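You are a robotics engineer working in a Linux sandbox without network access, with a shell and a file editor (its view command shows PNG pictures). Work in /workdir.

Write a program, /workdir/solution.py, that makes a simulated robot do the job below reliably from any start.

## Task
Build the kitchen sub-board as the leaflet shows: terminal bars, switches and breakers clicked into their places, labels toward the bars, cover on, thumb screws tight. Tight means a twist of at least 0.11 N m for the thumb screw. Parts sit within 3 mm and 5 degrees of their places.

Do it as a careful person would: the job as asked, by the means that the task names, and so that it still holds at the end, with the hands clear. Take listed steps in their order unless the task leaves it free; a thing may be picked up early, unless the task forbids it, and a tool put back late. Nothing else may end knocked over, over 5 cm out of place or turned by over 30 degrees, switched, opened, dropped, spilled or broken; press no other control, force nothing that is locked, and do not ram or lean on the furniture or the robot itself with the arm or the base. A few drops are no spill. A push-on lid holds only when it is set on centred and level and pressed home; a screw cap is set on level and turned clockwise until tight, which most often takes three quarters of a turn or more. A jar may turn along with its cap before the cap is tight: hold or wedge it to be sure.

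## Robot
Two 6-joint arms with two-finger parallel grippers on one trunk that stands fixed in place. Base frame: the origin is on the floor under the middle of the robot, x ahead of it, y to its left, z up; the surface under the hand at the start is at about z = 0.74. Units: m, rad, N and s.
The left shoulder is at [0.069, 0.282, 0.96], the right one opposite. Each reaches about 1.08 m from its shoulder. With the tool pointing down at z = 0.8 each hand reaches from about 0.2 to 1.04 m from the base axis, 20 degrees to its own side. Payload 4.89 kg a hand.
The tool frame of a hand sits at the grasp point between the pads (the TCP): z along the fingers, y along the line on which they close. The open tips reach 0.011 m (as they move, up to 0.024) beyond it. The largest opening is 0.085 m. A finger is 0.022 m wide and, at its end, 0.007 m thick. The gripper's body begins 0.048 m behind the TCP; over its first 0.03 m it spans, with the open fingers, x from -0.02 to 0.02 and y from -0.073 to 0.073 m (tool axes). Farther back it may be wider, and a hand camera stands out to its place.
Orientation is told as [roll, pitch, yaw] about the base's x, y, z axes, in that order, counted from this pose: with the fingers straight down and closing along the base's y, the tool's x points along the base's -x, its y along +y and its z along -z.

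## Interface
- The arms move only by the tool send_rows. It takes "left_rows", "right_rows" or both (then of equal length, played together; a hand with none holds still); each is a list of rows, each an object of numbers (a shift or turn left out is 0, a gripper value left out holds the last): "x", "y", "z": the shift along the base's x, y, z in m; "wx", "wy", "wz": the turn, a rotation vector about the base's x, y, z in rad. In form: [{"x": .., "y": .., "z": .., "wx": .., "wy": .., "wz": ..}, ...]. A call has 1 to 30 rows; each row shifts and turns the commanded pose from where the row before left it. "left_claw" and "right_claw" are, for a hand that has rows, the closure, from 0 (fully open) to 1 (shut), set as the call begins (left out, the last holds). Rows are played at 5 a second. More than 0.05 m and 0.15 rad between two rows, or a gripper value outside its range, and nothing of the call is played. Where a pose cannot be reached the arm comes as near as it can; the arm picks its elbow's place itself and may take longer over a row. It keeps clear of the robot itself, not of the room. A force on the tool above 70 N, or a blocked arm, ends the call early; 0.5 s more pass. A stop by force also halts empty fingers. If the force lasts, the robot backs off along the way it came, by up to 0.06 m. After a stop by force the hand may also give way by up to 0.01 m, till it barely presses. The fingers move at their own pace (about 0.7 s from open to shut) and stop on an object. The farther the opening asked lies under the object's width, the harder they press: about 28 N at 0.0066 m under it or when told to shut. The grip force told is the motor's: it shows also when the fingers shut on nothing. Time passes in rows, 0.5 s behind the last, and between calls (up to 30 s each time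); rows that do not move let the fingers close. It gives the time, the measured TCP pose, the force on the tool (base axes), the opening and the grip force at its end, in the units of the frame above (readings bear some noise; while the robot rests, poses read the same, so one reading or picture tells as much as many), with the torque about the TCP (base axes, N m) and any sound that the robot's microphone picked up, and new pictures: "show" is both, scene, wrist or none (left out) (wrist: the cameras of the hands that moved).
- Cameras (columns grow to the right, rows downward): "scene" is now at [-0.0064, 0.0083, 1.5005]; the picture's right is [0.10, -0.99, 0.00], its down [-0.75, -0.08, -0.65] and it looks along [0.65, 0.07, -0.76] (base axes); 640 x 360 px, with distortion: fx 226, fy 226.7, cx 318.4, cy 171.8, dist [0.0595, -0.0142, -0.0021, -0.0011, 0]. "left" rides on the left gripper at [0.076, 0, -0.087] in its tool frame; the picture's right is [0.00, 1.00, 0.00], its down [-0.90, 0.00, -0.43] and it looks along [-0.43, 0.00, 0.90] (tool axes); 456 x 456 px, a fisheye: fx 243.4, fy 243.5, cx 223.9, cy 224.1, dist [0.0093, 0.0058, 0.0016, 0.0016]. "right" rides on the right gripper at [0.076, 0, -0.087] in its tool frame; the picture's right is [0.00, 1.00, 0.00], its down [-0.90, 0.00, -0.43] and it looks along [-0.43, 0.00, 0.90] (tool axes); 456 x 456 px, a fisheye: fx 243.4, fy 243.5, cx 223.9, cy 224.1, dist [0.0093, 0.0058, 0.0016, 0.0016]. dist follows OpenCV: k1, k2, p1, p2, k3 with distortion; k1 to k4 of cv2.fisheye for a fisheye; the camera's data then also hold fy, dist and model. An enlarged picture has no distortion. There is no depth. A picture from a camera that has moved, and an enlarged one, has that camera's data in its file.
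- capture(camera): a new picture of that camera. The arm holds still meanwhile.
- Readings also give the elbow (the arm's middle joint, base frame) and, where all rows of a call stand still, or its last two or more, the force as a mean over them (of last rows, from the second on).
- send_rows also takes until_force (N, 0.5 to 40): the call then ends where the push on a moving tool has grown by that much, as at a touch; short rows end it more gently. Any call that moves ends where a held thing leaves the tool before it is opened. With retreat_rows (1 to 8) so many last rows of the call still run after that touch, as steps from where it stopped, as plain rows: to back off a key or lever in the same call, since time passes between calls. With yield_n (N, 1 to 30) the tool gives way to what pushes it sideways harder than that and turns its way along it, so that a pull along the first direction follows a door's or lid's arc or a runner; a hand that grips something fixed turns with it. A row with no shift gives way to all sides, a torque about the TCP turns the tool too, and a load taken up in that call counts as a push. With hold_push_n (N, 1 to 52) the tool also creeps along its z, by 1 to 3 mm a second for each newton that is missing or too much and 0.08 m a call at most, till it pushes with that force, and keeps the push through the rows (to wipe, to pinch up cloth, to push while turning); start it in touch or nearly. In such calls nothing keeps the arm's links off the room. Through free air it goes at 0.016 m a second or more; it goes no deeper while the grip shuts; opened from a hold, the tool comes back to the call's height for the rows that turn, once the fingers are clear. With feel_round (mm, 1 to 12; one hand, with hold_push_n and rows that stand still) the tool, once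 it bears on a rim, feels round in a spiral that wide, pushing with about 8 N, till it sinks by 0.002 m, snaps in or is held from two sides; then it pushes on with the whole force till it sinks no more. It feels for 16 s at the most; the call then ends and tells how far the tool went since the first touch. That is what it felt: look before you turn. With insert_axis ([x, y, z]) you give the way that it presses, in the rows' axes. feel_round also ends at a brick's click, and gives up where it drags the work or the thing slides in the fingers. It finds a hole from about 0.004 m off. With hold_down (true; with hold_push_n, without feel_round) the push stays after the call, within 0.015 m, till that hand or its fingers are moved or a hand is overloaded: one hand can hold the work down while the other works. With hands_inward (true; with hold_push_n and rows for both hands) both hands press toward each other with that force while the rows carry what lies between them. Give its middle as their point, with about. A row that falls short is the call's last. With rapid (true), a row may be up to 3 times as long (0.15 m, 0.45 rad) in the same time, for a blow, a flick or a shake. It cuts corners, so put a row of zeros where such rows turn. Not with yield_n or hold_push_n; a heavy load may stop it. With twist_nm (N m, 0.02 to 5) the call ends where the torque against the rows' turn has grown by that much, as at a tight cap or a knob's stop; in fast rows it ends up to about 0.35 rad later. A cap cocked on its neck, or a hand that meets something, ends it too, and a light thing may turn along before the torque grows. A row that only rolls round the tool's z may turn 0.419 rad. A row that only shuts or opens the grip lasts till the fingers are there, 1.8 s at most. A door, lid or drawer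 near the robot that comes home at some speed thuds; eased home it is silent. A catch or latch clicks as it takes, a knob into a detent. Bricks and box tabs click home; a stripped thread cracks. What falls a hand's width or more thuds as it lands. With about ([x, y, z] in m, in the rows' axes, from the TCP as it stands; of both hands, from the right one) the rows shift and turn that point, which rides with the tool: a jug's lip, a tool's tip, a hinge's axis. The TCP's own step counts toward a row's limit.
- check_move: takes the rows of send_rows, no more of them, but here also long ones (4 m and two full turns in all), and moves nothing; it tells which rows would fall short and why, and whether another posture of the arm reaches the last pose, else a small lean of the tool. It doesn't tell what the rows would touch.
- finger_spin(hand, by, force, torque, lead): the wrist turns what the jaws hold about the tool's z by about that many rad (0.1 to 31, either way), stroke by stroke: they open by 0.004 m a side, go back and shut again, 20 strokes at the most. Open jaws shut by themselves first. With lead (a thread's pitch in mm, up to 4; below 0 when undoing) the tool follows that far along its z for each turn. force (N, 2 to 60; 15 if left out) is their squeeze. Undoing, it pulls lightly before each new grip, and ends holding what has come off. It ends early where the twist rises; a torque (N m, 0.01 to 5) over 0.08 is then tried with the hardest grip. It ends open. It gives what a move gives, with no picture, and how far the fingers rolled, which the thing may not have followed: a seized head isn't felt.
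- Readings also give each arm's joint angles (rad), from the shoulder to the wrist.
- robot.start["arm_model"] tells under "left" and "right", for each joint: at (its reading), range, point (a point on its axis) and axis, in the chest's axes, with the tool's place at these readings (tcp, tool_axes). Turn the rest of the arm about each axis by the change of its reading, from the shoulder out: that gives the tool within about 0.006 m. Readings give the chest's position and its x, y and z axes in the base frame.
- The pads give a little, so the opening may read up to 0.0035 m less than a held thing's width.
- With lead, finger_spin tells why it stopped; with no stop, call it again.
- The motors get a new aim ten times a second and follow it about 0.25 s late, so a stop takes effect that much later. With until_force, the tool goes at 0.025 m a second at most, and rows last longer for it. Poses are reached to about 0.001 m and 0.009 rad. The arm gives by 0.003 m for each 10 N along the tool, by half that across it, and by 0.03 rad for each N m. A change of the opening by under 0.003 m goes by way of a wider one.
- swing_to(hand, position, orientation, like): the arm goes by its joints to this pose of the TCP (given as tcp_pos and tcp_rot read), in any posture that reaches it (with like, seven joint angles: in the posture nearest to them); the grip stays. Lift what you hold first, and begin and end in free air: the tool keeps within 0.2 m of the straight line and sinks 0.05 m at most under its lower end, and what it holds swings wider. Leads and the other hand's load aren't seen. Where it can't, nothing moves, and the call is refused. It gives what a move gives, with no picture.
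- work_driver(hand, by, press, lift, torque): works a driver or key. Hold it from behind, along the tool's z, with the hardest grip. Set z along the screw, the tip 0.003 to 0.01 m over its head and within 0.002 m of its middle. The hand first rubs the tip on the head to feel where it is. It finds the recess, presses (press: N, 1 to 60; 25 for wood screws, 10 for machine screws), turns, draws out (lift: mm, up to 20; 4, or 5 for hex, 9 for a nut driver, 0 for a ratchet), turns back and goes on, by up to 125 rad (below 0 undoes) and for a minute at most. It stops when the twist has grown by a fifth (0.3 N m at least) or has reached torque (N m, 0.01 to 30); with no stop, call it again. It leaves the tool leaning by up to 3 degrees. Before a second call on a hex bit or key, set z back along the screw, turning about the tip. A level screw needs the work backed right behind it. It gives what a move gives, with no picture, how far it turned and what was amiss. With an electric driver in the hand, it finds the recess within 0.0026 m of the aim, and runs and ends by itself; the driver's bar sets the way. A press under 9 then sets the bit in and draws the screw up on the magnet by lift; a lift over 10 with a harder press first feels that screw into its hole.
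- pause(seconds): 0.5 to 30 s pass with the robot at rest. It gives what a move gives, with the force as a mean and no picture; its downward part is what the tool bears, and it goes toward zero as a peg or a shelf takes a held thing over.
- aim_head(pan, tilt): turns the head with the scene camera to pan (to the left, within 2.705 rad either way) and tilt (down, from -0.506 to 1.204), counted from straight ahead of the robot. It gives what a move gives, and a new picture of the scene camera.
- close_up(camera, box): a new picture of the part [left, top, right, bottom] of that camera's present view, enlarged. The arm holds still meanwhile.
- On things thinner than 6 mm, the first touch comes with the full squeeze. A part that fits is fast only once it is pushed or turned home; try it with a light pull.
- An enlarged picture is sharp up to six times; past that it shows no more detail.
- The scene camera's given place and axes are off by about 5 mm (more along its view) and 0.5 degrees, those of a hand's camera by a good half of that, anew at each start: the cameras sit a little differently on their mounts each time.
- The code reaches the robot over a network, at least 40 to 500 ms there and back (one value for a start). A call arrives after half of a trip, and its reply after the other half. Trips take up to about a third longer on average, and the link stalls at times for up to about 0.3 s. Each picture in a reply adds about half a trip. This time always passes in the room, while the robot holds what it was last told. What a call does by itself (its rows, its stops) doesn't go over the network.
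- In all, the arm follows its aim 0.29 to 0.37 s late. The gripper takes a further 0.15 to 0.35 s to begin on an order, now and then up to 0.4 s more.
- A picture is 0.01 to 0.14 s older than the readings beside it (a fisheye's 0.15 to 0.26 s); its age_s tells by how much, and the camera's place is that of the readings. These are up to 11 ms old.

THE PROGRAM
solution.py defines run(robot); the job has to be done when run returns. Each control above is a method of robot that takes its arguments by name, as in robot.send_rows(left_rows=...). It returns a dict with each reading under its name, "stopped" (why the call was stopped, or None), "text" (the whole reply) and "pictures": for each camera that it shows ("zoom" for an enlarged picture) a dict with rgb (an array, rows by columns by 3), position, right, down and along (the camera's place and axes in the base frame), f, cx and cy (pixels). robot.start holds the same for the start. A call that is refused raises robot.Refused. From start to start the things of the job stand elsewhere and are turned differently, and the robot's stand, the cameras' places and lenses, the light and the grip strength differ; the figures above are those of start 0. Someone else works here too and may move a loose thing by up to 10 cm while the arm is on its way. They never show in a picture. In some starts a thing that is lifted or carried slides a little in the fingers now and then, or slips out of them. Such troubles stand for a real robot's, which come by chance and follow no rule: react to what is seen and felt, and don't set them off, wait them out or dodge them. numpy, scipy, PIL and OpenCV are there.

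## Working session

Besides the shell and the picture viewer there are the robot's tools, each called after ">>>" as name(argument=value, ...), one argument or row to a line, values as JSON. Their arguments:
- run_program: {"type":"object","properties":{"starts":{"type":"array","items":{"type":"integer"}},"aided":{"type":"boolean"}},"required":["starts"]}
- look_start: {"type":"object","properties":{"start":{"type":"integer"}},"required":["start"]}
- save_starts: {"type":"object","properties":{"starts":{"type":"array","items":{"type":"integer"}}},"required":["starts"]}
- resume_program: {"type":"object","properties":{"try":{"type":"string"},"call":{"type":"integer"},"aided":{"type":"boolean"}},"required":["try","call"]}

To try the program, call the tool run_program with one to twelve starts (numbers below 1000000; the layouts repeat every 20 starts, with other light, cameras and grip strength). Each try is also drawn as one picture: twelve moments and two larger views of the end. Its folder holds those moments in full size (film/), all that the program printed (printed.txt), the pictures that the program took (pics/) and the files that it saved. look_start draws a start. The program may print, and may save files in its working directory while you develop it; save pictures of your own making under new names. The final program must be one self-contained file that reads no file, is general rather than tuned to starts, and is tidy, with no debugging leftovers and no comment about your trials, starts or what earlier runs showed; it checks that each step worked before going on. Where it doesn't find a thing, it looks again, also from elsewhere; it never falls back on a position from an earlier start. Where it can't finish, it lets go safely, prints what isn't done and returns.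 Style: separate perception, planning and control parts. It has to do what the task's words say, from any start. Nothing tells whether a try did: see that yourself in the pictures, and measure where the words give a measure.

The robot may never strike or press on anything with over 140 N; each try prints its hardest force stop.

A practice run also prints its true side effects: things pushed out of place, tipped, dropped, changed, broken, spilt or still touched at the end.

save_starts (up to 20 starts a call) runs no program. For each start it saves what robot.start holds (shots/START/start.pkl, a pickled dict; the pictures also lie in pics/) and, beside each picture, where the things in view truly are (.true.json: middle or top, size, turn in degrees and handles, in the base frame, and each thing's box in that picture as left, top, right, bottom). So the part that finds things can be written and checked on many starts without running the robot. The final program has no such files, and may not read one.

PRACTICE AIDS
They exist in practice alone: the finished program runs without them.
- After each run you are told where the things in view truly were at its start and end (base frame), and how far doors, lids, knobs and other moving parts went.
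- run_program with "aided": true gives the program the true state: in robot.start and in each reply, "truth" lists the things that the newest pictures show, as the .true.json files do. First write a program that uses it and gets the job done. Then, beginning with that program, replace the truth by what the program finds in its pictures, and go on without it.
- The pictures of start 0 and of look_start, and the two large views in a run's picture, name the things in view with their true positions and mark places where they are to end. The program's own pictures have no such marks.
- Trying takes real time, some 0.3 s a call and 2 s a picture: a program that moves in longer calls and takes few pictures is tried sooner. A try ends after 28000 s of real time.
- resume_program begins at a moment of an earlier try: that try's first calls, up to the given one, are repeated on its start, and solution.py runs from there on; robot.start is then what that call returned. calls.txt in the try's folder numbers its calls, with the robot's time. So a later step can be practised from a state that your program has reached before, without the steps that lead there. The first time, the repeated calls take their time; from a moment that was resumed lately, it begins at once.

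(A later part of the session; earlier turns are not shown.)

View /workdir/view/b.png

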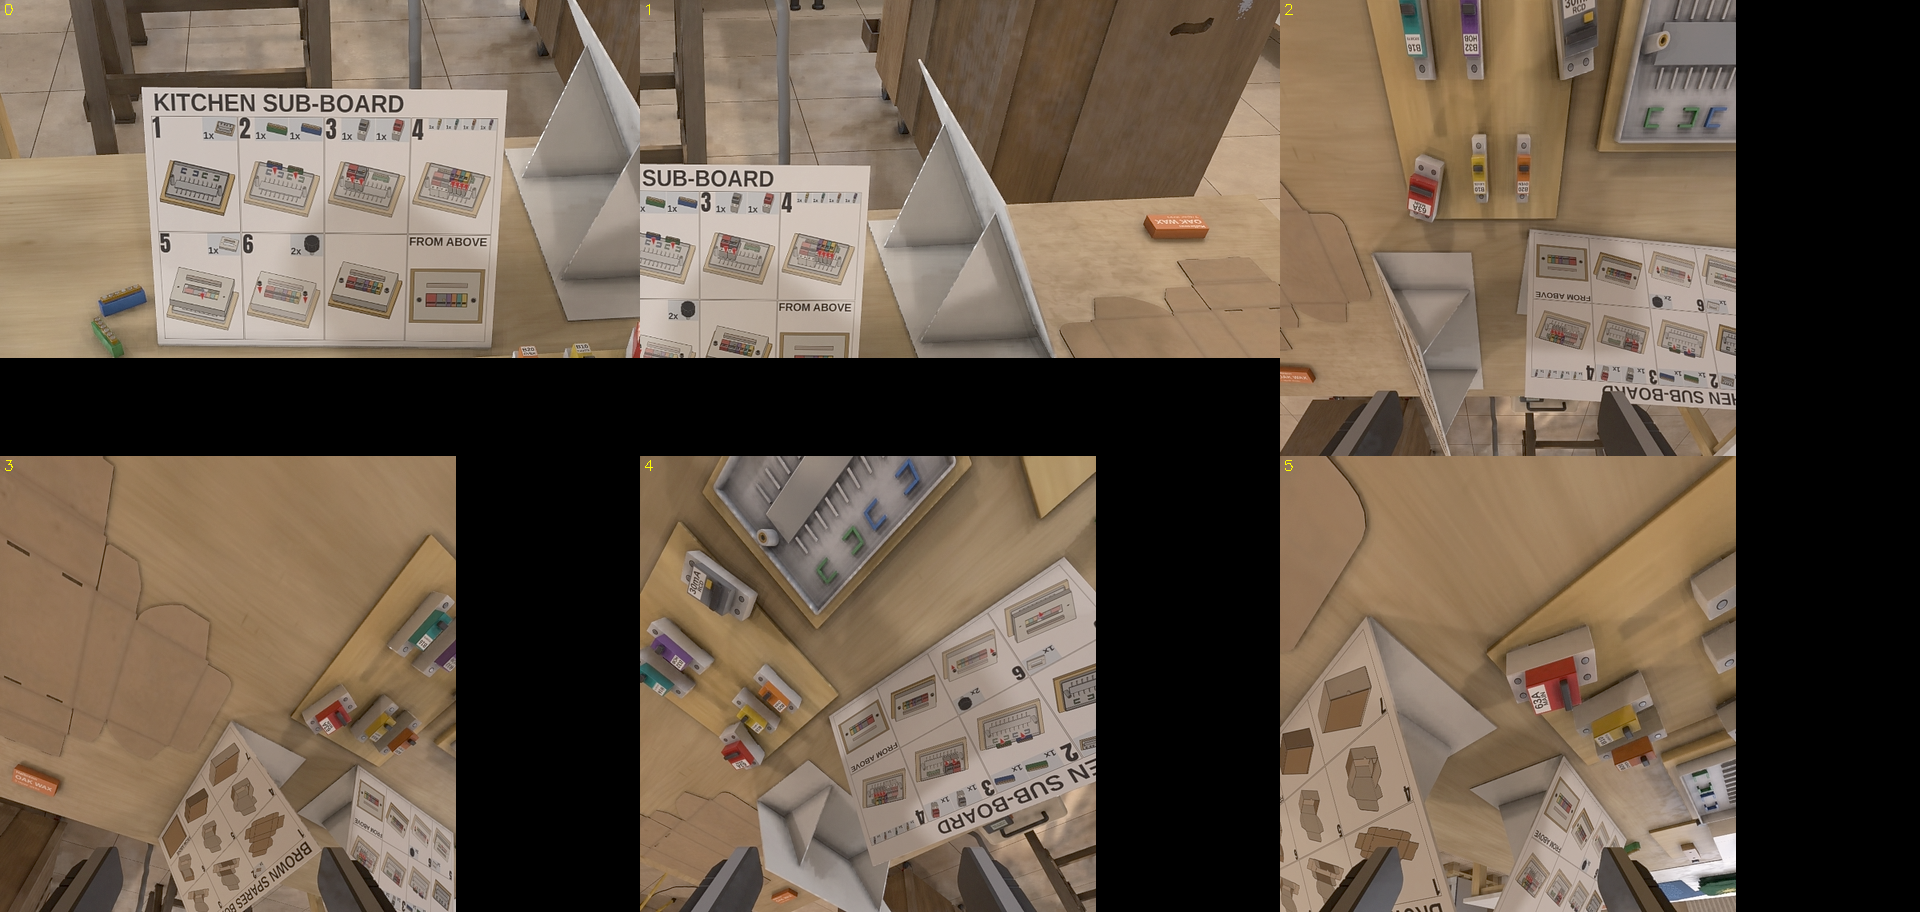

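View /workdir/view/a.png

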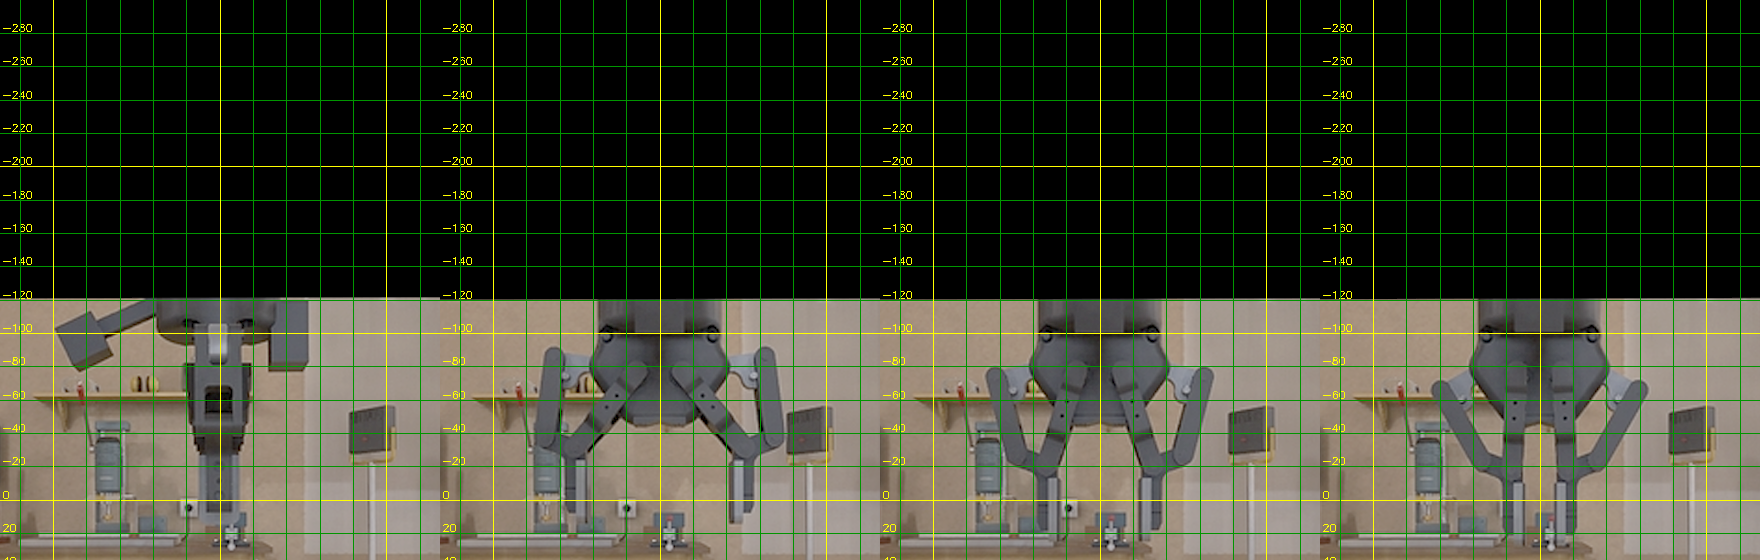

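```bash
cd /workdir; python -c "
import cv2
a=cv2.imread('view/a.png');print(a.shape)
b=a[290:560]
top=cv2.resize(b[:,:880],None,fx=2,fy=2,interpolation=cv2.INTER_CUBIC);bot=cv2.resize(b[:,880:],None,fx=2,fy=2,interpolation=cv2.INTER_CUBIC)
import numpy as np
cv2.imwrite('view/x.png',np.vstack([top,bot]))
"; cat tab.txt; cat solution.py | head -80
```

```text
(560, 1760, 3)
== 0 [0.5929, 0.3211, 1.0602] [0.6195, -0.2331, 1.0873] [0.105, 0.86]
  back box     0.681 0.075 0.775 | 96.0 0 0.74 0.811 
  cover        0.54 0.423 0.775 | 5.0 3 0.74 0.809 
  red main swi 0.721 -0.328 0.787 | 98.0 0 0.749 0.825 
  grey trip sw 0.887 -0.251 0.76 | 98.0 90 0.74 0.78 
  purple hob b 0.591 -0.219 0.787 | -92.0 0 0.749 0.825 
  blue termina 0.863 0.373 0.752 | 20.0 0 0.74 0.765 
  green termin 0.825 0.558 0.752 | 63.0 0 0.74 0.765 
  thumb screw  0.804 0.474 0.763 | -64.0 0 0.749 0.777 
  thumb screw  0.795 0.437 0.763 | -86.0 0 0.749 0.777 
  parts board  0.675 0.375 0.753 | -90.0 0 0.74 0.767 
  parts board  0.661 -0.222 0.744 | -92.0 0 0.74 0.749 
== 1 [0.6416, 0.3082, 0.9959] [0.5235, -0.2, 1.0649] [0.086, 0.874]
  back box     0.609 0.065 0.775 | 26.0 0 0.74 0.811 
  cover        0.546 0.36 0.776 | 97.0 5 0.74 0.813 
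  red main swi 0.686 -0.41 0.778 | 122.0 0 0.74 0.816 
  grey trip sw 0.77 -0.419 0.758 | -101.0 90 0.74 0.775 
  purple hob b 0.605 -0.235 0.787 | -90.0 0 0.749 0.825 
  blue termina 0.932 0.499 0.752 | -31.0 0 0.74 0.765 
  green termin 0.681 0.548 0.752 | 125.0 0 0.74 0.765 
  thumb screw  0.874 0.421 0.754 | -20.0 0 0.74 0.768 
  thumb screw  0.735 0.324 0.763 | 46.0 0 0.749 0.777 
  parts board  0.675 0.375 0.753 | -90.0 0 0.74 0.767 
  parts board  0.675 -0.235 0.744 | -90.0 0 0.74 0.749 
  leaflet      0.97 0.079 0.873 | -87.0 0 0.74 1.005 
== 2 [0.5925, 0.2824, 1.0692] [0.602, -0.1798, 1.0162] [0.119, 0.922]
  back box     0.528 0.126 0.775 | -164.0 0 0.74 0.811 
  cover        0.567 0.425 0.776 | -90.0 0 0.749 0.804 
  red main swi 0.602 -0.35 0.783 | 133.0 9 0.739 0.827 
  grey trip sw 0.396 -0.226 0.758 | 22.0 90 0.74 0.775 
  purple hob b 0.539 -0.199 0.787 | -90.0 0 0.749 0.825 
  blue termina 0.852 0.375 0.752 | -84.0 0 0.74 0.765 
  green termin 0.387 0.304 0.752 | -110.0 0 0.74 0.765 
  thumb screw  0.74 0.358 0.763 | 41.0 0 0.749 0.777 
  thumb screw  0.682 0.391 0.763 | -13.0 0 0.749 0.777 
  parts board  0.609 -0.199 0.744 | -90.0 0 0.74 0.749 
  parts board  0.625 0.425 0.753 | -90.0 0 0.74 0.767 
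== 3 [0.5565, 0.0673, 1.0339] [0.5417, -0.4109, 1.0537] [-0.115, 0.881]
  back box     0.627 -0.033 0.775 | -110.0 0 0.74 0.811 
  cover        0.592 0.28 0.776 | 104.0 0 0.749 0.804 
  red main swi 0.721 -0.443 0.787 | 157.0 0 0.749 0.825 
  grey trip sw 0.533 -0.464 0.787 | 75.0 0 0.749 0.825 
  purple hob b 0.585 -0.36 0.787 | -85.0 0 0.749 0.825 
  blue termina 0.812 0.206 0.761 | 3.0 0 0.749 0.774 
  green termin 0.844 0.282 0.758 | -136.0 13 0.74 0.776 
  thumb screw  0.753 0.441 0.754 | -177.0 0 0.74 0.768 
  thumb screw  0.872 0.207 0.754 | 102.0 0 0.74 0.768 
  parts board  0.655 -0.354 0.744 | -85.0 0 0.74 0.749 
  parts board  0.675 0.275 0.753 | -90.0 0 0.74 0.767 
== 4 [0.6776, 0.3161, 1.0559] [0.6046, -0.2835, 1.0118] [0.19, 0.887]
  back box     0.552 0.06 0.775 | 12.0 0 0.74 0.811 
  cover        0.493 0.388 0.776 | -112.0 0 0.749 0.804 
  red main swi 0.818 -0.167 0.778 | -24.0 0 0.74 0.816 
  grey trip sw 0.514 -0.176 0.787 | 137.0 0 0.749 0.825 
  purple hob b 0.547 -0.249 0.787 | -89.0 0 0.749 0.825 
  blue termina 0.84 0.384 0.752 | 25.0 0 0.74 0.765 
  green termin 0.748 0.348 0.761 | -168.0 0 0.749 0.774 
  thumb screw  0.717 0.197 0.749 | -2.0 90 0.738 0.761 
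  thumb screw  0.808 0.497 0.754 | 6.0 0 0.74 0.768 
  parts board  0.617 -0.248 0.744 | -89.0 0 0.74 0.749 
  parts board  0.625 0.375 0.753 | -90.0 0 0.74 0.767 
  leaflet      0.906 0.12 0.873 | -93.0 0 0.74 1.005 
   {'name': 'brown spares box tuck flap', 'centre': [0.86, -0.518, 0.741], 'handles': [[0.86, -0.498, 0.741]], 'moves': 'turns', 'axis': [1.0, 0.0, 0.0], 'pivot': [0.86, -0.546, 0.741], 'now': -0.0, 'shut_open': [90.0, 0.0], 'box': [90, 255, 120, 291]}
== 5 [0.6141, 0.2338, 1.0648] [0.5774, -0.2848, 1.0355] [0.042, 0.895]
  back box     0.497 -0.001 0.775 | 107.0 0 0.74 0.811 
  cover        0.588 0.403 0.776 | -109.0 0 0.749 0.804 
  red main swi 0.752 -0.46 0.784 | 9.0 9 0.74 0.827 
  grey trip sw 0.633 -0.423 0.787 | -107.0 0 0.749 0.825 
  purple hob b 0.594 -0.307 0.787 | -92.0 0 0.749 0.825 
  blue termina 0.752 -0.057 0.752 | 172.0 0 0.74 0.765 
  green termin 0.827 0.416 0.758 | -55.0 13 0.74 0.777 
  thumb screw  0.613 0.181 0.754 | 143.0 0 0.74 0.768 
  thumb screw  0.859 0.335 0.754 | 56.0 0 0.74 0.768 
  parts board  0.664 -0.309 0.744 | -92.0 0 0.74 0.749 
  parts board  0.642 0.385 0.753 | -109.0 0 0.74 0.767 
== 6 [0.5961, 0.3042, 1.0514] [0.5814, -0.2308, 1.0323] [0.063, 0.846]
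  back box     0.554 0.074 0.775 | -80.0 0 0.74 0.811 
  cover        0.557 0.389 0.776 | -16.0 0 0.749 0.804 
  red main swi 0.624 -0.405 0.784 | 28.0 9 0.74 0.827 
  grey trip sw 0.684 -0.14 0.787 | -86.0 0 0.749 0.825 
  purple hob b 0.597 -0.256 0.787 | -88.0 0 0.749 0.825 
  blue termina 0.786 0.235 0.76 | 67.0 17 0.74 0.781 
  green termin 0.901 0.493 0.752 | -71.0 0 0.74 0.765 
  thumb screw  0.771 0.361 0.763 | 69.0 0 0.749 0.777 
  thumb screw  0.873 0.324 0.754 | -133.0 0 0.74 0.768 
  parts board  0.666 -0.254 0.744 | -88.0 0 0.74 0.749 
  parts board  0.661 0.365 0.753 | -90.0 0 0.74 0.767 
== 7 [0.6116, 0.1484, 1.0308] [0.5621, -0.4494, 0.9869] [0.113, 0.906]
  back box     0.549 -0.035 0.775 | 85.0 0 0.74 0.811 
  cover        0.496 0.351 0.776 | -58.0 0 0.749 0.804 
  red main swi 0.833 -0.275 0.758 | 28.0 90 0.74 0.775 
  grey trip sw 0.463 -0.248 0.784 | 144.0 9 0.74 0.827 
  purple hob b 0.555 -0.335 0.787 | -90.0 0 0.749 0.825 
  blue termina 0.656 0.234 0.761 | -101.0 0 0.749 0.774 
  green termin 0.716 0.096 0.752 | 79.0 0 0.74 0.765 
  thumb screw  0.635 0.18 0.763 | 93.0 0 0.749 0.777 
  thumb screw  0.769 0.364 0.754 | 47.0 0 0.74 0.768 
  parts board  0.625 -0.335 0.744 | -90.0 0 0.74 0.749 
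  parts board  0.599 0.311 0.753 | -101.0 0 0.74 0.767 
   {'name': 'brown spares box left lid wing', 'centre': [0.739, -0.709, 0.741], 'handles': [[0.717, -0.695, 0.741]], 'moves': 'turns', 'axis': [0.0, 1.0, 0.0], 'pivot': [0.763, -0.712, 0.741], 'now': 0.0, 'shut_open': [90.0, 0.0], 'box': [62, 255, 109, 282]}
  leaflet      0.923 -0.006 0.873 | -86.0 0 0.74 1.005 
== 8 [0.6019, 0.2475, 1.0162] [0.6221, -0.2783, 1.0541] [0.216, 0.881]
  back box     0.585 0.093 0.775 | -90.0 0 0.74 0.811 
  cover        0.505 0.453 0.776 | 18.0 0 0.749 0.804 
  red main swi 0.451 -0.116 0.784 | 17.0 9 0.74 0.827 
  grey trip sw 0.73 -0.392 0.758 | 123.0 90 0.74 0.775 
  purple hob b 0.539 -0.193 0.787 | -93.0 0 0.749 0.825 
  blue termina 0.901 0.374 0.752 | 121.0 0 0.74 0.765 
  green termin 0.876 0.562 0.752 | -179.0 0 0.74 0.765 
  thumb screw  0.525 0.282 0.754 | -14.0 0 0.74 0.768 
  thumb screw  0.693 0.604 0.754 | -44.0 0 0.74 0.768 
  parts board  0.609 -0.196 0.744 | -93.0 0 0.74 0.749 
  parts board  0.625 0.425 0.753 | -90.0 0 0.74 0.767 
  leaflet      0.91 0.093 0.873 | -84.0 0 0.74 1.005 
   {'name': 'brown spares box tuck flap', 'centre': [0.86, -0.468, 0.741], 'handles': [[0.86, -0.448, 0.741]], 'moves': 'turns', 'axis': [1.0, 0.0, 0.0], 'pivot': [0.86, -0.496, 0.741], 'now': -0.0, 'shut_open': [90.0, 0.0], 'box': [116, 240, 156, 309]}
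== 9 [0.6112, 0.1301, 1.0894] [0.7126, -0.3257, 0.9917] [0.086, 0.871]
  back box     0.588 0.023 0.775 | -174.0 0 0.74 0.811 
  cover        0.596 0.391 0.776 | 45.0 0 0.749 0.804 
  red main swi 0.733 -0.469 0.778 | -91.0 0 0.74 0.816 
  grey trip sw 0.577 -0.2 0.787 | 145.0 0 0.749 0.825 
  purple hob b 0.587 -0.306 0.787 | -85.0 0 0.749 0.825 
  blue termina 0.788 0.072 0.752 | 6.0 0 0.74 0.765 
  green termin 0.756 0.182 0.758 | 81.0 11 0.74 0.776 
  thumb screw  0.778 0.324 0.763 | -177.0 0 0.749 0.777 
  thumb screw  0.845 0.342 0.754 | 2.0 0 0.74 0.768 
  parts board  0.656 -0.3 0.744 | -85.0 0 0.74 0.749 
   {'name': 'brown spares box tuck flap', 'centre': [0.91, -0.568, 0.741], 'handles': [[0.91, -0.548, 0.741]], 'moves': 'turns', 'axis': [1.0, 0.0, 0.0], 'pivot': [0.91, -0.596, 0.741], 'now': -0.0, 'shut_open': [90.0, 0.0], 'box': [75, 232, 113, 297]}
  parts board  0.664 0.329 0.753 | -90.0 0 0.74 0.767 
   {'name': 'brown spares box left lid wing', 'centre': [0.789, -0.659, 0.741], 'handles': [[0.767, -0.645, 0.741]], 'moves': 'turns', 'axis': [0.0, 1.0, 0.0], 'pivot': [0.813, -0.662, 0.741], 'now': 0.0, 'shut_open': [90.0, 0.0], 'box': [26, 202, 71, 231]}
== 10 [0.6441, 0.0597, 1.0136] [0.4784, -0.4545, 1.0342] [-0.073, 0.841]
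  back box     0.628 -0.065 0.775 | 10.0 0 0.74 0.811 
  cover        0.583 0.288 0.776 | -121.0 4 0.74 0.811 
  red main swi 0.809 -0.426 0.787 | 88.0 0 0.749 0.825 
  grey trip sw 0.717 -0.518 0.778 | -19.0 0 0.74 0.816 
  purple hob b 0.647 -0.335 0.787 | -91.0 0 0.749 0.825 
  blue termina 0.826 -0.086 0.752 | 80.0 0 0.74 0.765 
  green termin 0.858 0.091 0.752 | -102.0 0 0.74 0.765 
  thumb screw  0.772 0.294 0.763 | -154.0 0 0.749 0.777 
  thumb screw  0.846 0.438 0.754 | 31.0 0 0.74 0.768 
  parts board  0.725 0.275 0.753 | -90.0 0 0.74 0.767 
  parts board  0.717 -0.336 0.744 | -91.0 0 0.74 0.749 
  leaflet      1.015 -0.028 0.873 | -89.0 0 0.74 1.005 
== 11 [0.6219, 0.1648, 1.0294] [0.5888, -0.4027, 1.0042] [-0.079, 0.859]
  back box     0.58 -0.03 0.775 | -90.0 0 0.74 0.811 
  cover        0.567 0.275 0.776 | -90.0 0 0.749 0.804 
  red main swi 0.722 -0.421 0.787 | -109.0 0 0.749 0.825 
  grey trip sw 0.553 -0.22 0.787 | 104.0 0 0.749 0.825 
  purple hob b 0.555 -0.335 0.787 | -90.0 0 0.749 0.825 
  blue termina 0.917 0.214 0.752 | -63.0 0 0.74 0.765 
  green termin 0.846 0.226 0.752 | -148.0 0 0.74 0.765 
  thumb screw  0.718 0.419 0.754 | -127.0 0 0.74 0.768 
  thumb screw  0.662 0.124 0.754 | 1.0 0 0.74 0.768 
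  parts board  0.625 -0.335 0.744 | -90.0 0 0.74 0.749 
  parts board  0.625 0.275 0.753 | -90.0 0 0.74 0.767 
  leaflet      0.91 -0.055 0.873 | -95.0 0 0.74 1.005 
   {'name': 'brown spares box left lid wing', 'centre': [0.739, -0.709, 0.741], 'handles': [[0.717, -0.695, 0.741]], 'moves': 'turns', 'axis': [0.0, 1.0, 0.0], 'pivot': [0.763, -0.712, 0.741], 'now': 0.0, 'shut_open': [90.0, 0.0], 'box': [46, 238, 94, 264]}
== 12 [0.6071, 0.3147, 1.0115] [0.5967, -0.2439, 1.0309] [0.178, 0.874]
  back box     0.533 0.172 0.775 | 66.0 0 0.74 0.811 
  cover        0.598 0.505 0.776 | 179.0 0 0.749 0.804 
  red main swi 0.687 -0.293 0.784 | -8.0 9 0.74 0.827 
  grey trip sw 0.929 -0.175 0.76 | -180.0 86 0.739 0.781 
  purple hob b 0.639 -0.152 0.787 | -86.0 0 0.749 0.825 
  blue termina 0.761 0.136 0.752 | 84.0 0 0.74 0.765 
  green termin 0.866 0.191 0.752 | -57.0 0 0.74 0.765 
  thumb screw  0.805 0.472 0.763 | -2.0 0 0.749 0.777 
  thumb screw  0.798 0.649 0.754 | -34.0 0 0.74 0.768 
  parts board  0.709 -0.147 0.744 | -86.0 0 0.74 0.749 
  parts board  0.725 0.475 0.753 | -90.0 0 0.74 0.767 
  leaflet      1.012 0.22 0.873 | -89.0 0 0.74 1.005 
== 13 [0.5118, 0.229, 1.0352] [0.5132, -0.2258, 1.0438] [0.29, 0.899]
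  back box     0.553 0.068 0.775 | 179.0 0 0.74 0.811 
  cover        0.496 0.415 0.775 | -62.0 3 0.74 0.811 
  red main swi 0.589 -0.137 0.787 | 71.0 0 0.749 0.825 
  grey trip sw 0.801 -0.299 0.778 | 0.0 0 0.74 0.816 
  purple hob b 0.555 -0.235 0.787 | -90.0 0 0.749 0.825 
  blue termina 0.425 0.226 0.752 | -13.0 0 0.74 0.765 
  green termin 0.715 0.28 0.761 | 77.0 0 0.749 0.774 
  thumb screw  0.674 0.441 0.763 | -64.0 0 0.749 0.777 
  thumb screw  0.524 0.233 0.754 | 176.0 0 0.74 0.768 
  parts board  0.625 -0.235 0.744 | -90.0 0 0.74 0.749 
  parts board  0.625 0.375 0.753 | -90.0 0 0.74 0.767 
== 14 [0.5513, 0.3521, 1.0766] [0.5473, -0.1205, 1.047] [0.175, 0.881]
  back box     0.647 0.126 0.775 | -88.0 0 0.74 0.811 
  cover        0.487 0.453 0.775 | -77.0 3 0.74 0.81 
  red main swi 0.728 -0.373 0.778 | -46.0 0 0.74 0.816 
  grey trip sw 0.514 0.102 0.778 | 2.0 0 0.74 0.816 
  purple hob b 0.539 -0.206 0.787 | -90.0 0 0.749 0.825 
  blue termina 0.8 0.537 0.752 | -122.0 0 0.74 0.765 
  green termin 0.728 0.596 0.752 | -92.0 0 0.74 0.765 
  thumb screw  0.725 0.352 0.763 | 34.0 0 0.749 0.777 
  thumb screw  0.634 0.427 0.763 | 162.0 0 0.749 0.777 
  parts board  0.609 -0.206 0.744 | -90.0 0 0.74 0.749 
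  parts board  0.615 0.416 0.753 | -89.0 0 0.74 0.767 
  leaflet      0.904 0.052 0.873 | -89.0 0 0.74 1.005 
== 15 [0.662, 0.3264, 1.0581] [0.5473, -0.2775, 1.034] [0.035, 0.86]
  back box     0.609 0.053 0.775 | -94.0 0 0.74 0.811 
  cover        0.537 0.34 0.776 | -169.0 0 0.749 0.804 
  red main swi 0.634 -0.385 0.784 | 38.0 9 0.74 0.827 
  grey trip sw 0.588 -0.19 0.787 | -81.0 0 0.749 0.825 
  purple hob b 0.547 -0.254 0.787 | -87.0 0 0.749 0.825 
  blue termina 0.686 0.557 0.752 | -9.0 0 0.74 0.765 
  green termin 0.906 0.422 0.752 | -41.0 0 0.74 0.765 
  thumb screw  0.638 0.481 0.763 | 83.0 0 0.749 0.777 
  thumb screw  0.788 0.454 0.754 | -27.0 0 0.74 0.768 
  parts board  0.617 -0.251 0.744 | -87.0 0 0.74 0.749 
  parts board  0.625 0.375 0.753 | -90.0 0 0.74 0.767 
  leaflet      0.908 0.122 0.873 | -93.0 0 0.74 1.005 
== 16 [0.7142, 0.3046, 1.0116] [0.6413, -0.2618, 1.0247] [0.218, 0.949]
  back box     0.577 0.061 0.775 | -88.0 0 0.74 0.811 
  cover        0.452 0.427 0.775 | -67.0 3 0.74 0.809 
  red main swi 0.547 -0.374 0.784 | 38.0 9 0.74 0.827 
  grey trip sw 0.442 -0.311 0.784 | 123.0 9 0.74 0.827 
  purple hob b 0.547 -0.229 0.787 | -92.0 0 0.749 0.825 
  blue termina 0.73 0.47 0.761 | 92.0 0 0.749 0.774 
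  green termin 0.61 0.521 0.761 | -139.0 0 0.749 0.774 
  thumb screw  0.705 0.156 0.754 | -24.0 0 0.74 0.768 
  thumb screw  0.523 0.251 0.754 | -160.0 0 0.74 0.768 
  parts board  0.617 -0.232 0.744 | -92.0 0 0.74 0.749 
  parts board  0.605 0.402 0.753 | -82.0 0 0.74 0.767 
  leaflet      0.921 0.085 0.873 | -91.0 0 0.74 1.005 
   {'name': 'brown spares box tuck flap', 'centre': [0.86, -0.518, 0.741], 'handles': [[0.86, -0.498, 0.741]], 'moves': 'turns', 'axis': [1.0, 0.0, 0.0], 'pivot': [0.86, -0.546, 0.741], 'now': -0.0, 'shut_open': [90.0, 0.0], 'box': [78, 235, 113, 292]}
== 17 [0.5485, 0.1154, 1.0238] [0.6785, -0.4013, 1.0016] [0.002, 0.845]
  back box     0.646 -0.004 0.775 | -168.0 0 0.74 0.811 
  cover        0.562 0.332 0.776 | 6.0 0 0.749 0.804 
  red main swi 0.633 -0.451 0.778 | 70.0 0 0.74 0.816 
  grey trip sw 0.821 -0.447 0.778 | 102.0 0 0.74 0.816 
  purple hob b 0.595 -0.269 0.787 | -92.0 0 0.749 0.825 
  blue termina 0.872 0.457 0.752 | 63.0 0 0.74 0.765 
  green termin 0.823 0.318 0.761 | 7.0 17 0.74 0.782 
  thumb screw  0.667 0.176 0.754 | -36.0 0 0.74 0.768 
  thumb screw  0.585 0.165 0.754 | 28.0 0 0.74 0.768 
  parts board  0.665 -0.272 0.744 | -92.0 0 0.74 0.749 
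  parts board  0.668 0.333 0.753 | -89.0 0 0.74 0.767 
   {'name': 'brown spares box left lid wing', 'centre': [0.789, -0.659, 0.741], 'handles': [[0.767, -0.645, 0.741]], 'moves': 'turns', 'axis': [0.0, 1.0, 0.0], 'pivot': [0.813, -0.662, 0.741], 'now': 0.0, 'shut_open': [90.0, 0.0], 'box': [57, 217, 109, 247]}
   {'name': 'brown spares box tuck flap', 'centre': [0.91, -0.568, 0.741], 'handles': [[0.91, -0.548, 0.741]], 'moves': 'turns', 'axis': [1.0, 0.0, 0.0], 'pivot': [0.91, -0.596, 0.741], 'now': -0.0, 'shut_open': [90.0, 0.0], 'box': [113, 247, 158, 322]}
== 18 [0.5496, 0.1099, 1.0706] [0.5818, -0.4097, 1.0235] [-0.192, 0.911]
  back box     0.515 -0.031 0.775 | -56.0 0 0.74 0.811 
  cover        0.567 0.275 0.776 | -90.0 0 0.749 0.804 
  red main swi 0.74 -0.439 0.787 | 106.0 0 0.749 0.825 
  grey trip sw 0.415 -0.508 0.778 | 3.0 0 0.74 0.816 
  purple hob b 0.547 -0.34 0.787 | -89.0 0 0.749 0.825 
  blue termina 0.728 0.098 0.752 | 131.0 0 0.74 0.765 
  green termin 0.781 0.354 0.76 | -159.0 16 0.74 0.781 
  thumb screw  0.821 0.274 0.754 | 70.0 0 0.74 0.768 
  thumb screw  0.641 0.425 0.754 | 116.0 0 0.74 0.768 
  parts board  0.617 -0.339 0.744 | -89.0 0 0.74 0.749 
  parts board  0.625 0.275 0.753 | -90.0 0 0.74 0.767 
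   {'name': 'brown spares box left lid wing', 'centre': [0.739, -0.709, 0.741], 'handles': [[0.717, -0.695, 0.741]], 'moves': 'turns', 'axis': [0.0, 1.0, 0.0], 'pivot': [0.763, -0.712, 0.741], 'now': 0.0, 'shut_open': [90.0, 0.0], 'box': [55, 238, 102, 264]}
   {'name': 'brown spares box tuck flap', 'centre': [0.86, -0.618, 0.741], 'handles': [[0.86, -0.598, 0.741]], 'moves': 'turns', 'axis': [1.0, 0.0, 0.0], 'pivot': [0.86, -0.646, 0.741], 'now': -0.0, 'shut_open': [90.0, 0.0], 'box': [106, 265, 147, 330]}
== 19 [0.6379, 0.4953, 1.0309] [0.5765, -0.145, 1.0859] [0.291, 0.876]
  back box     0.52 0.169 0.775 | 84.0 0 0.74 0.811 
  cover        0.532 0.56 0.774 | -126.0 3 0.74 0.808 
  red main swi 0.589 -0.286 0.778 | 93.0 0 0.74 0.816 
  grey trip sw 0.599 -0.018 0.787 | 94.0 0 0.749 0.825 
  purple hob b 0.54 -0.124 0.787 | -89.0 0 0.749 0.825 
  blue termina 0.731 0.675 0.752 | -163.0 0 0.74 0.765 
  green termin 0.784 0.579 0.759 | -137.0 17 0.739 0.779 
  thumb screw  0.819 0.522 0.754 | -34.0 0 0.74 0.768 
  thumb screw  0.8 0.469 0.754 | 167.0 0 0.74 0.768 
  parts board  0.625 0.475 0.753 | -90.0 0 0.74 0.767 
  parts board  0.61 -0.124 0.744 | -89.0 0 0.74 0.749 
import numpy as np, pickle, cv2
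from scipy.spatial.transform import Rotation as Rot
R0=np.diag([-1.,1.,-1.])
def Rz(a): return Rot.from_euler('z',a).as_matrix()
def Ry(a): return Rot.from_euler('y',a).as_matrix()
def Rx(a): return Rot.from_euler('x',a).as_matrix()
def project(p,P):
    d=np.atleast_2d(P)-p['position']
    x,y,z=d@p['right'],d@p['down'],d@p['along']
    m=p.get('model')
    if m=='fisheye':
        r=np.hypot(x,y); t=np.arctan2(r,z); k=p['dist']
        s=t*(1+k[0]*t**2+k[1]*t**4+k[2]*t**6+k[3]*t**8)/np.maximum(r,1e-9)
        return np.c_[p['cx']+p['f']*x*s,p['cy']+p['fy']*y*s]
    x,y=x/z,y/z
    if m=='radial':
        k=p['dist']; r2=x*x+y*y; s=1+k[0]*r2+k[1]*r2**2+k[4]*r2**3
        x,y=x*s+2*k[2]*x*y+k[3]*(r2+2*x*x),y*s+k[2]*(r2+2*y*y)+2*k[3]*x*y
    return np.c_[p['cx']+p['f']*x,p['cy']+p.get('fy',p['f'])*y]
class X:
    def __init__(s,robot):
        s.r=robot; s.last=robot.start; s.log=[]; s.cam={}
        for h in('left','right'):
            p=robot.start['pictures'].get(h)
            if p is None: p=robot.capture(camera=h)['pictures'][h]
            P,R=s.pose(h)
            s.cam[h]=dict(p,position=R.T@(p['position']-P),right=R.T@p['right'],down=R.T@p['down'],along=R.T@p['along'])
    def pose(s,h):
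        return np.array(s.last[h+'_tcp_pos']),Rot.from_euler('xyz',s.last[h+'_tcp_rot']).as_matrix()@R0
    def rows(s,h,p,R,step=0.045,ang=0.14,n=None):
        P,Q=s.pose(h); d=np.array(p)-P; w=Rot.from_matrix(R@Q.T).as_rotvec()
        n=n or int(max(1,np.ceil(np.linalg.norm(d)/step),np.ceil(np.linalg.norm(w)/ang)))
        return [dict(x=d[0]/n,y=d[1]/n,z=d[2]/n,wx=w[0]/n,wy=w[1]/n,wz=w[2]/n) for _ in range(n)]
    def send(s,h,rows,claw=None,**kw):
        a={h+'_rows':[{k:float(v) for k,v in r.items()} for r in rows]}
        if claw is not None: a[h+'_claw']=float(claw)
        s.last=s.r.send_rows(**a,**kw); return s.last
    def go(s,h,p,R,claw=None,fine=False,step=0.045,**kw):
        rows=s.rows(h,p,R,step)
        for i in range(0,len(rows),30): s.send(h,rows[i:i+30],claw,**kw)
        s.err(h,p,R)
        if fine:
            s.send(h,s.rows(h,p,R)+[{}]); s.err(h,p,R)
        return s.last
    def err(s,h,p,R):
        P,Q=s.pose(h)
        print('  %s t=%.1f err'%(h,s.last['t']),np.round((P-p)*1000,1),np.round(Rot.from_matrix(Q@R.T).as_rotvec()*1000,1),s.last['stopped'],s.last[h+'_force'],s.last[h+'_opening'])
    def zoom(s,h,pts,tag='',pad=1.0):
        P,R=s.pose(h); c=s.cam[h]
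        c=dict(c,position=P+R@c['position'],right=R@c['right'],down=R@c['down'],along=R@c['along'])
        uv=project(c,np.array(pts)); lo,hi=uv.min(0),uv.max(0); m=(lo+hi)/2; r=max((hi-lo).max()/2*pad,30)
        box=[int(max(0,m[0]-r)),int(max(0,m[1]-r)),int(min(456,m[0]+r)),int(min(456,m[1]+r))]
        o=s.r.close_up(camera=h,box=box)
        s.log.append(dict(tag=tag,hand=h,pic=o['pictures']['zoom'],read={k:v for k,v in s.last.items() if k!='pictures'},own={k:v for k,v in o.items() if k!='pictures'},box=box))
        return o
    def cap(s,h,tag=''):
        o=s.r.capture(camera=h)
        s.log.append(dict(tag=tag,hand=h,pic=o['pictures'][h],read={k:v for k,v in s.last.items() if k!='pictures'},own={k:v for k,v in o.items() if k!='pictures'}))
        return o
    def wait(s,t=0.5): s.last=s.r.pause(seconds=t); return s.last
    def save(s): pickle.dump(s.log,open('log.pkl','wb'))
def ball(c,r):
    return np.array(c)+r*np.vstack([np.eye(3),-np.eye(3)])
def run(robot):
    x=X(robot); x.err=lambda *a:None
    def go(h,p,R,claw=None):
        rows=x.rows(h,p,R)+[{}]*2
        for i in range(0,len(rows),30): x.send(h,rows[i:i+30],claw)
    def shot(h,box,tag):
        o=robot.close_up(camera=h,box=[max(0,int(b)) for b in box])
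        x.log.append(dict(tag=tag,hand=h,pic=o['pictures']['zoom'],read={k:v for k,v in x.last.items() if k not in('pictures','truth')}))
    def head(c,r,tag):
        uv=project(robot.start['pictures']['scene'],ball(c,r)); shot('scene',[*uv.min(0),*uv.max(0)],tag)
    go('left',[0.42,0.66,1.08],R0); go('right',[0.42,-0.62,1.08],R0)
    head([0.93,-0.05,0.87],0.25,'leaflet'); head([1.08,-0.45,0.87],0.28,'stand')
    for p,R in(([0.70,-0.30,1.2],Ry(-0.3)@R0),([0.70,-0.65,1.2],Rz(0.5)@Ry(-0.3)@R0),([0.72,-0.1,1.2],Rz(-0.7)@Ry(-0.3)@R0),([0.72,-0.5,1.0],Rz(0.9)@Ry(-0.6)@R0)):
        go('right',p,R); shot('right',[90,30,360,300],'stands')
    # the right hand seen by the left camera, from the side
    go('left',[0.5,0.18,1.0],Rz(-np.pi/2)@Ry(-1.1)@R0)
    for yaw,claw in((0,0),(-np.pi/2,0),(-np.pi/2,0.45),(-np.pi/2,0.8),(np.pi/2,0.8)):
```

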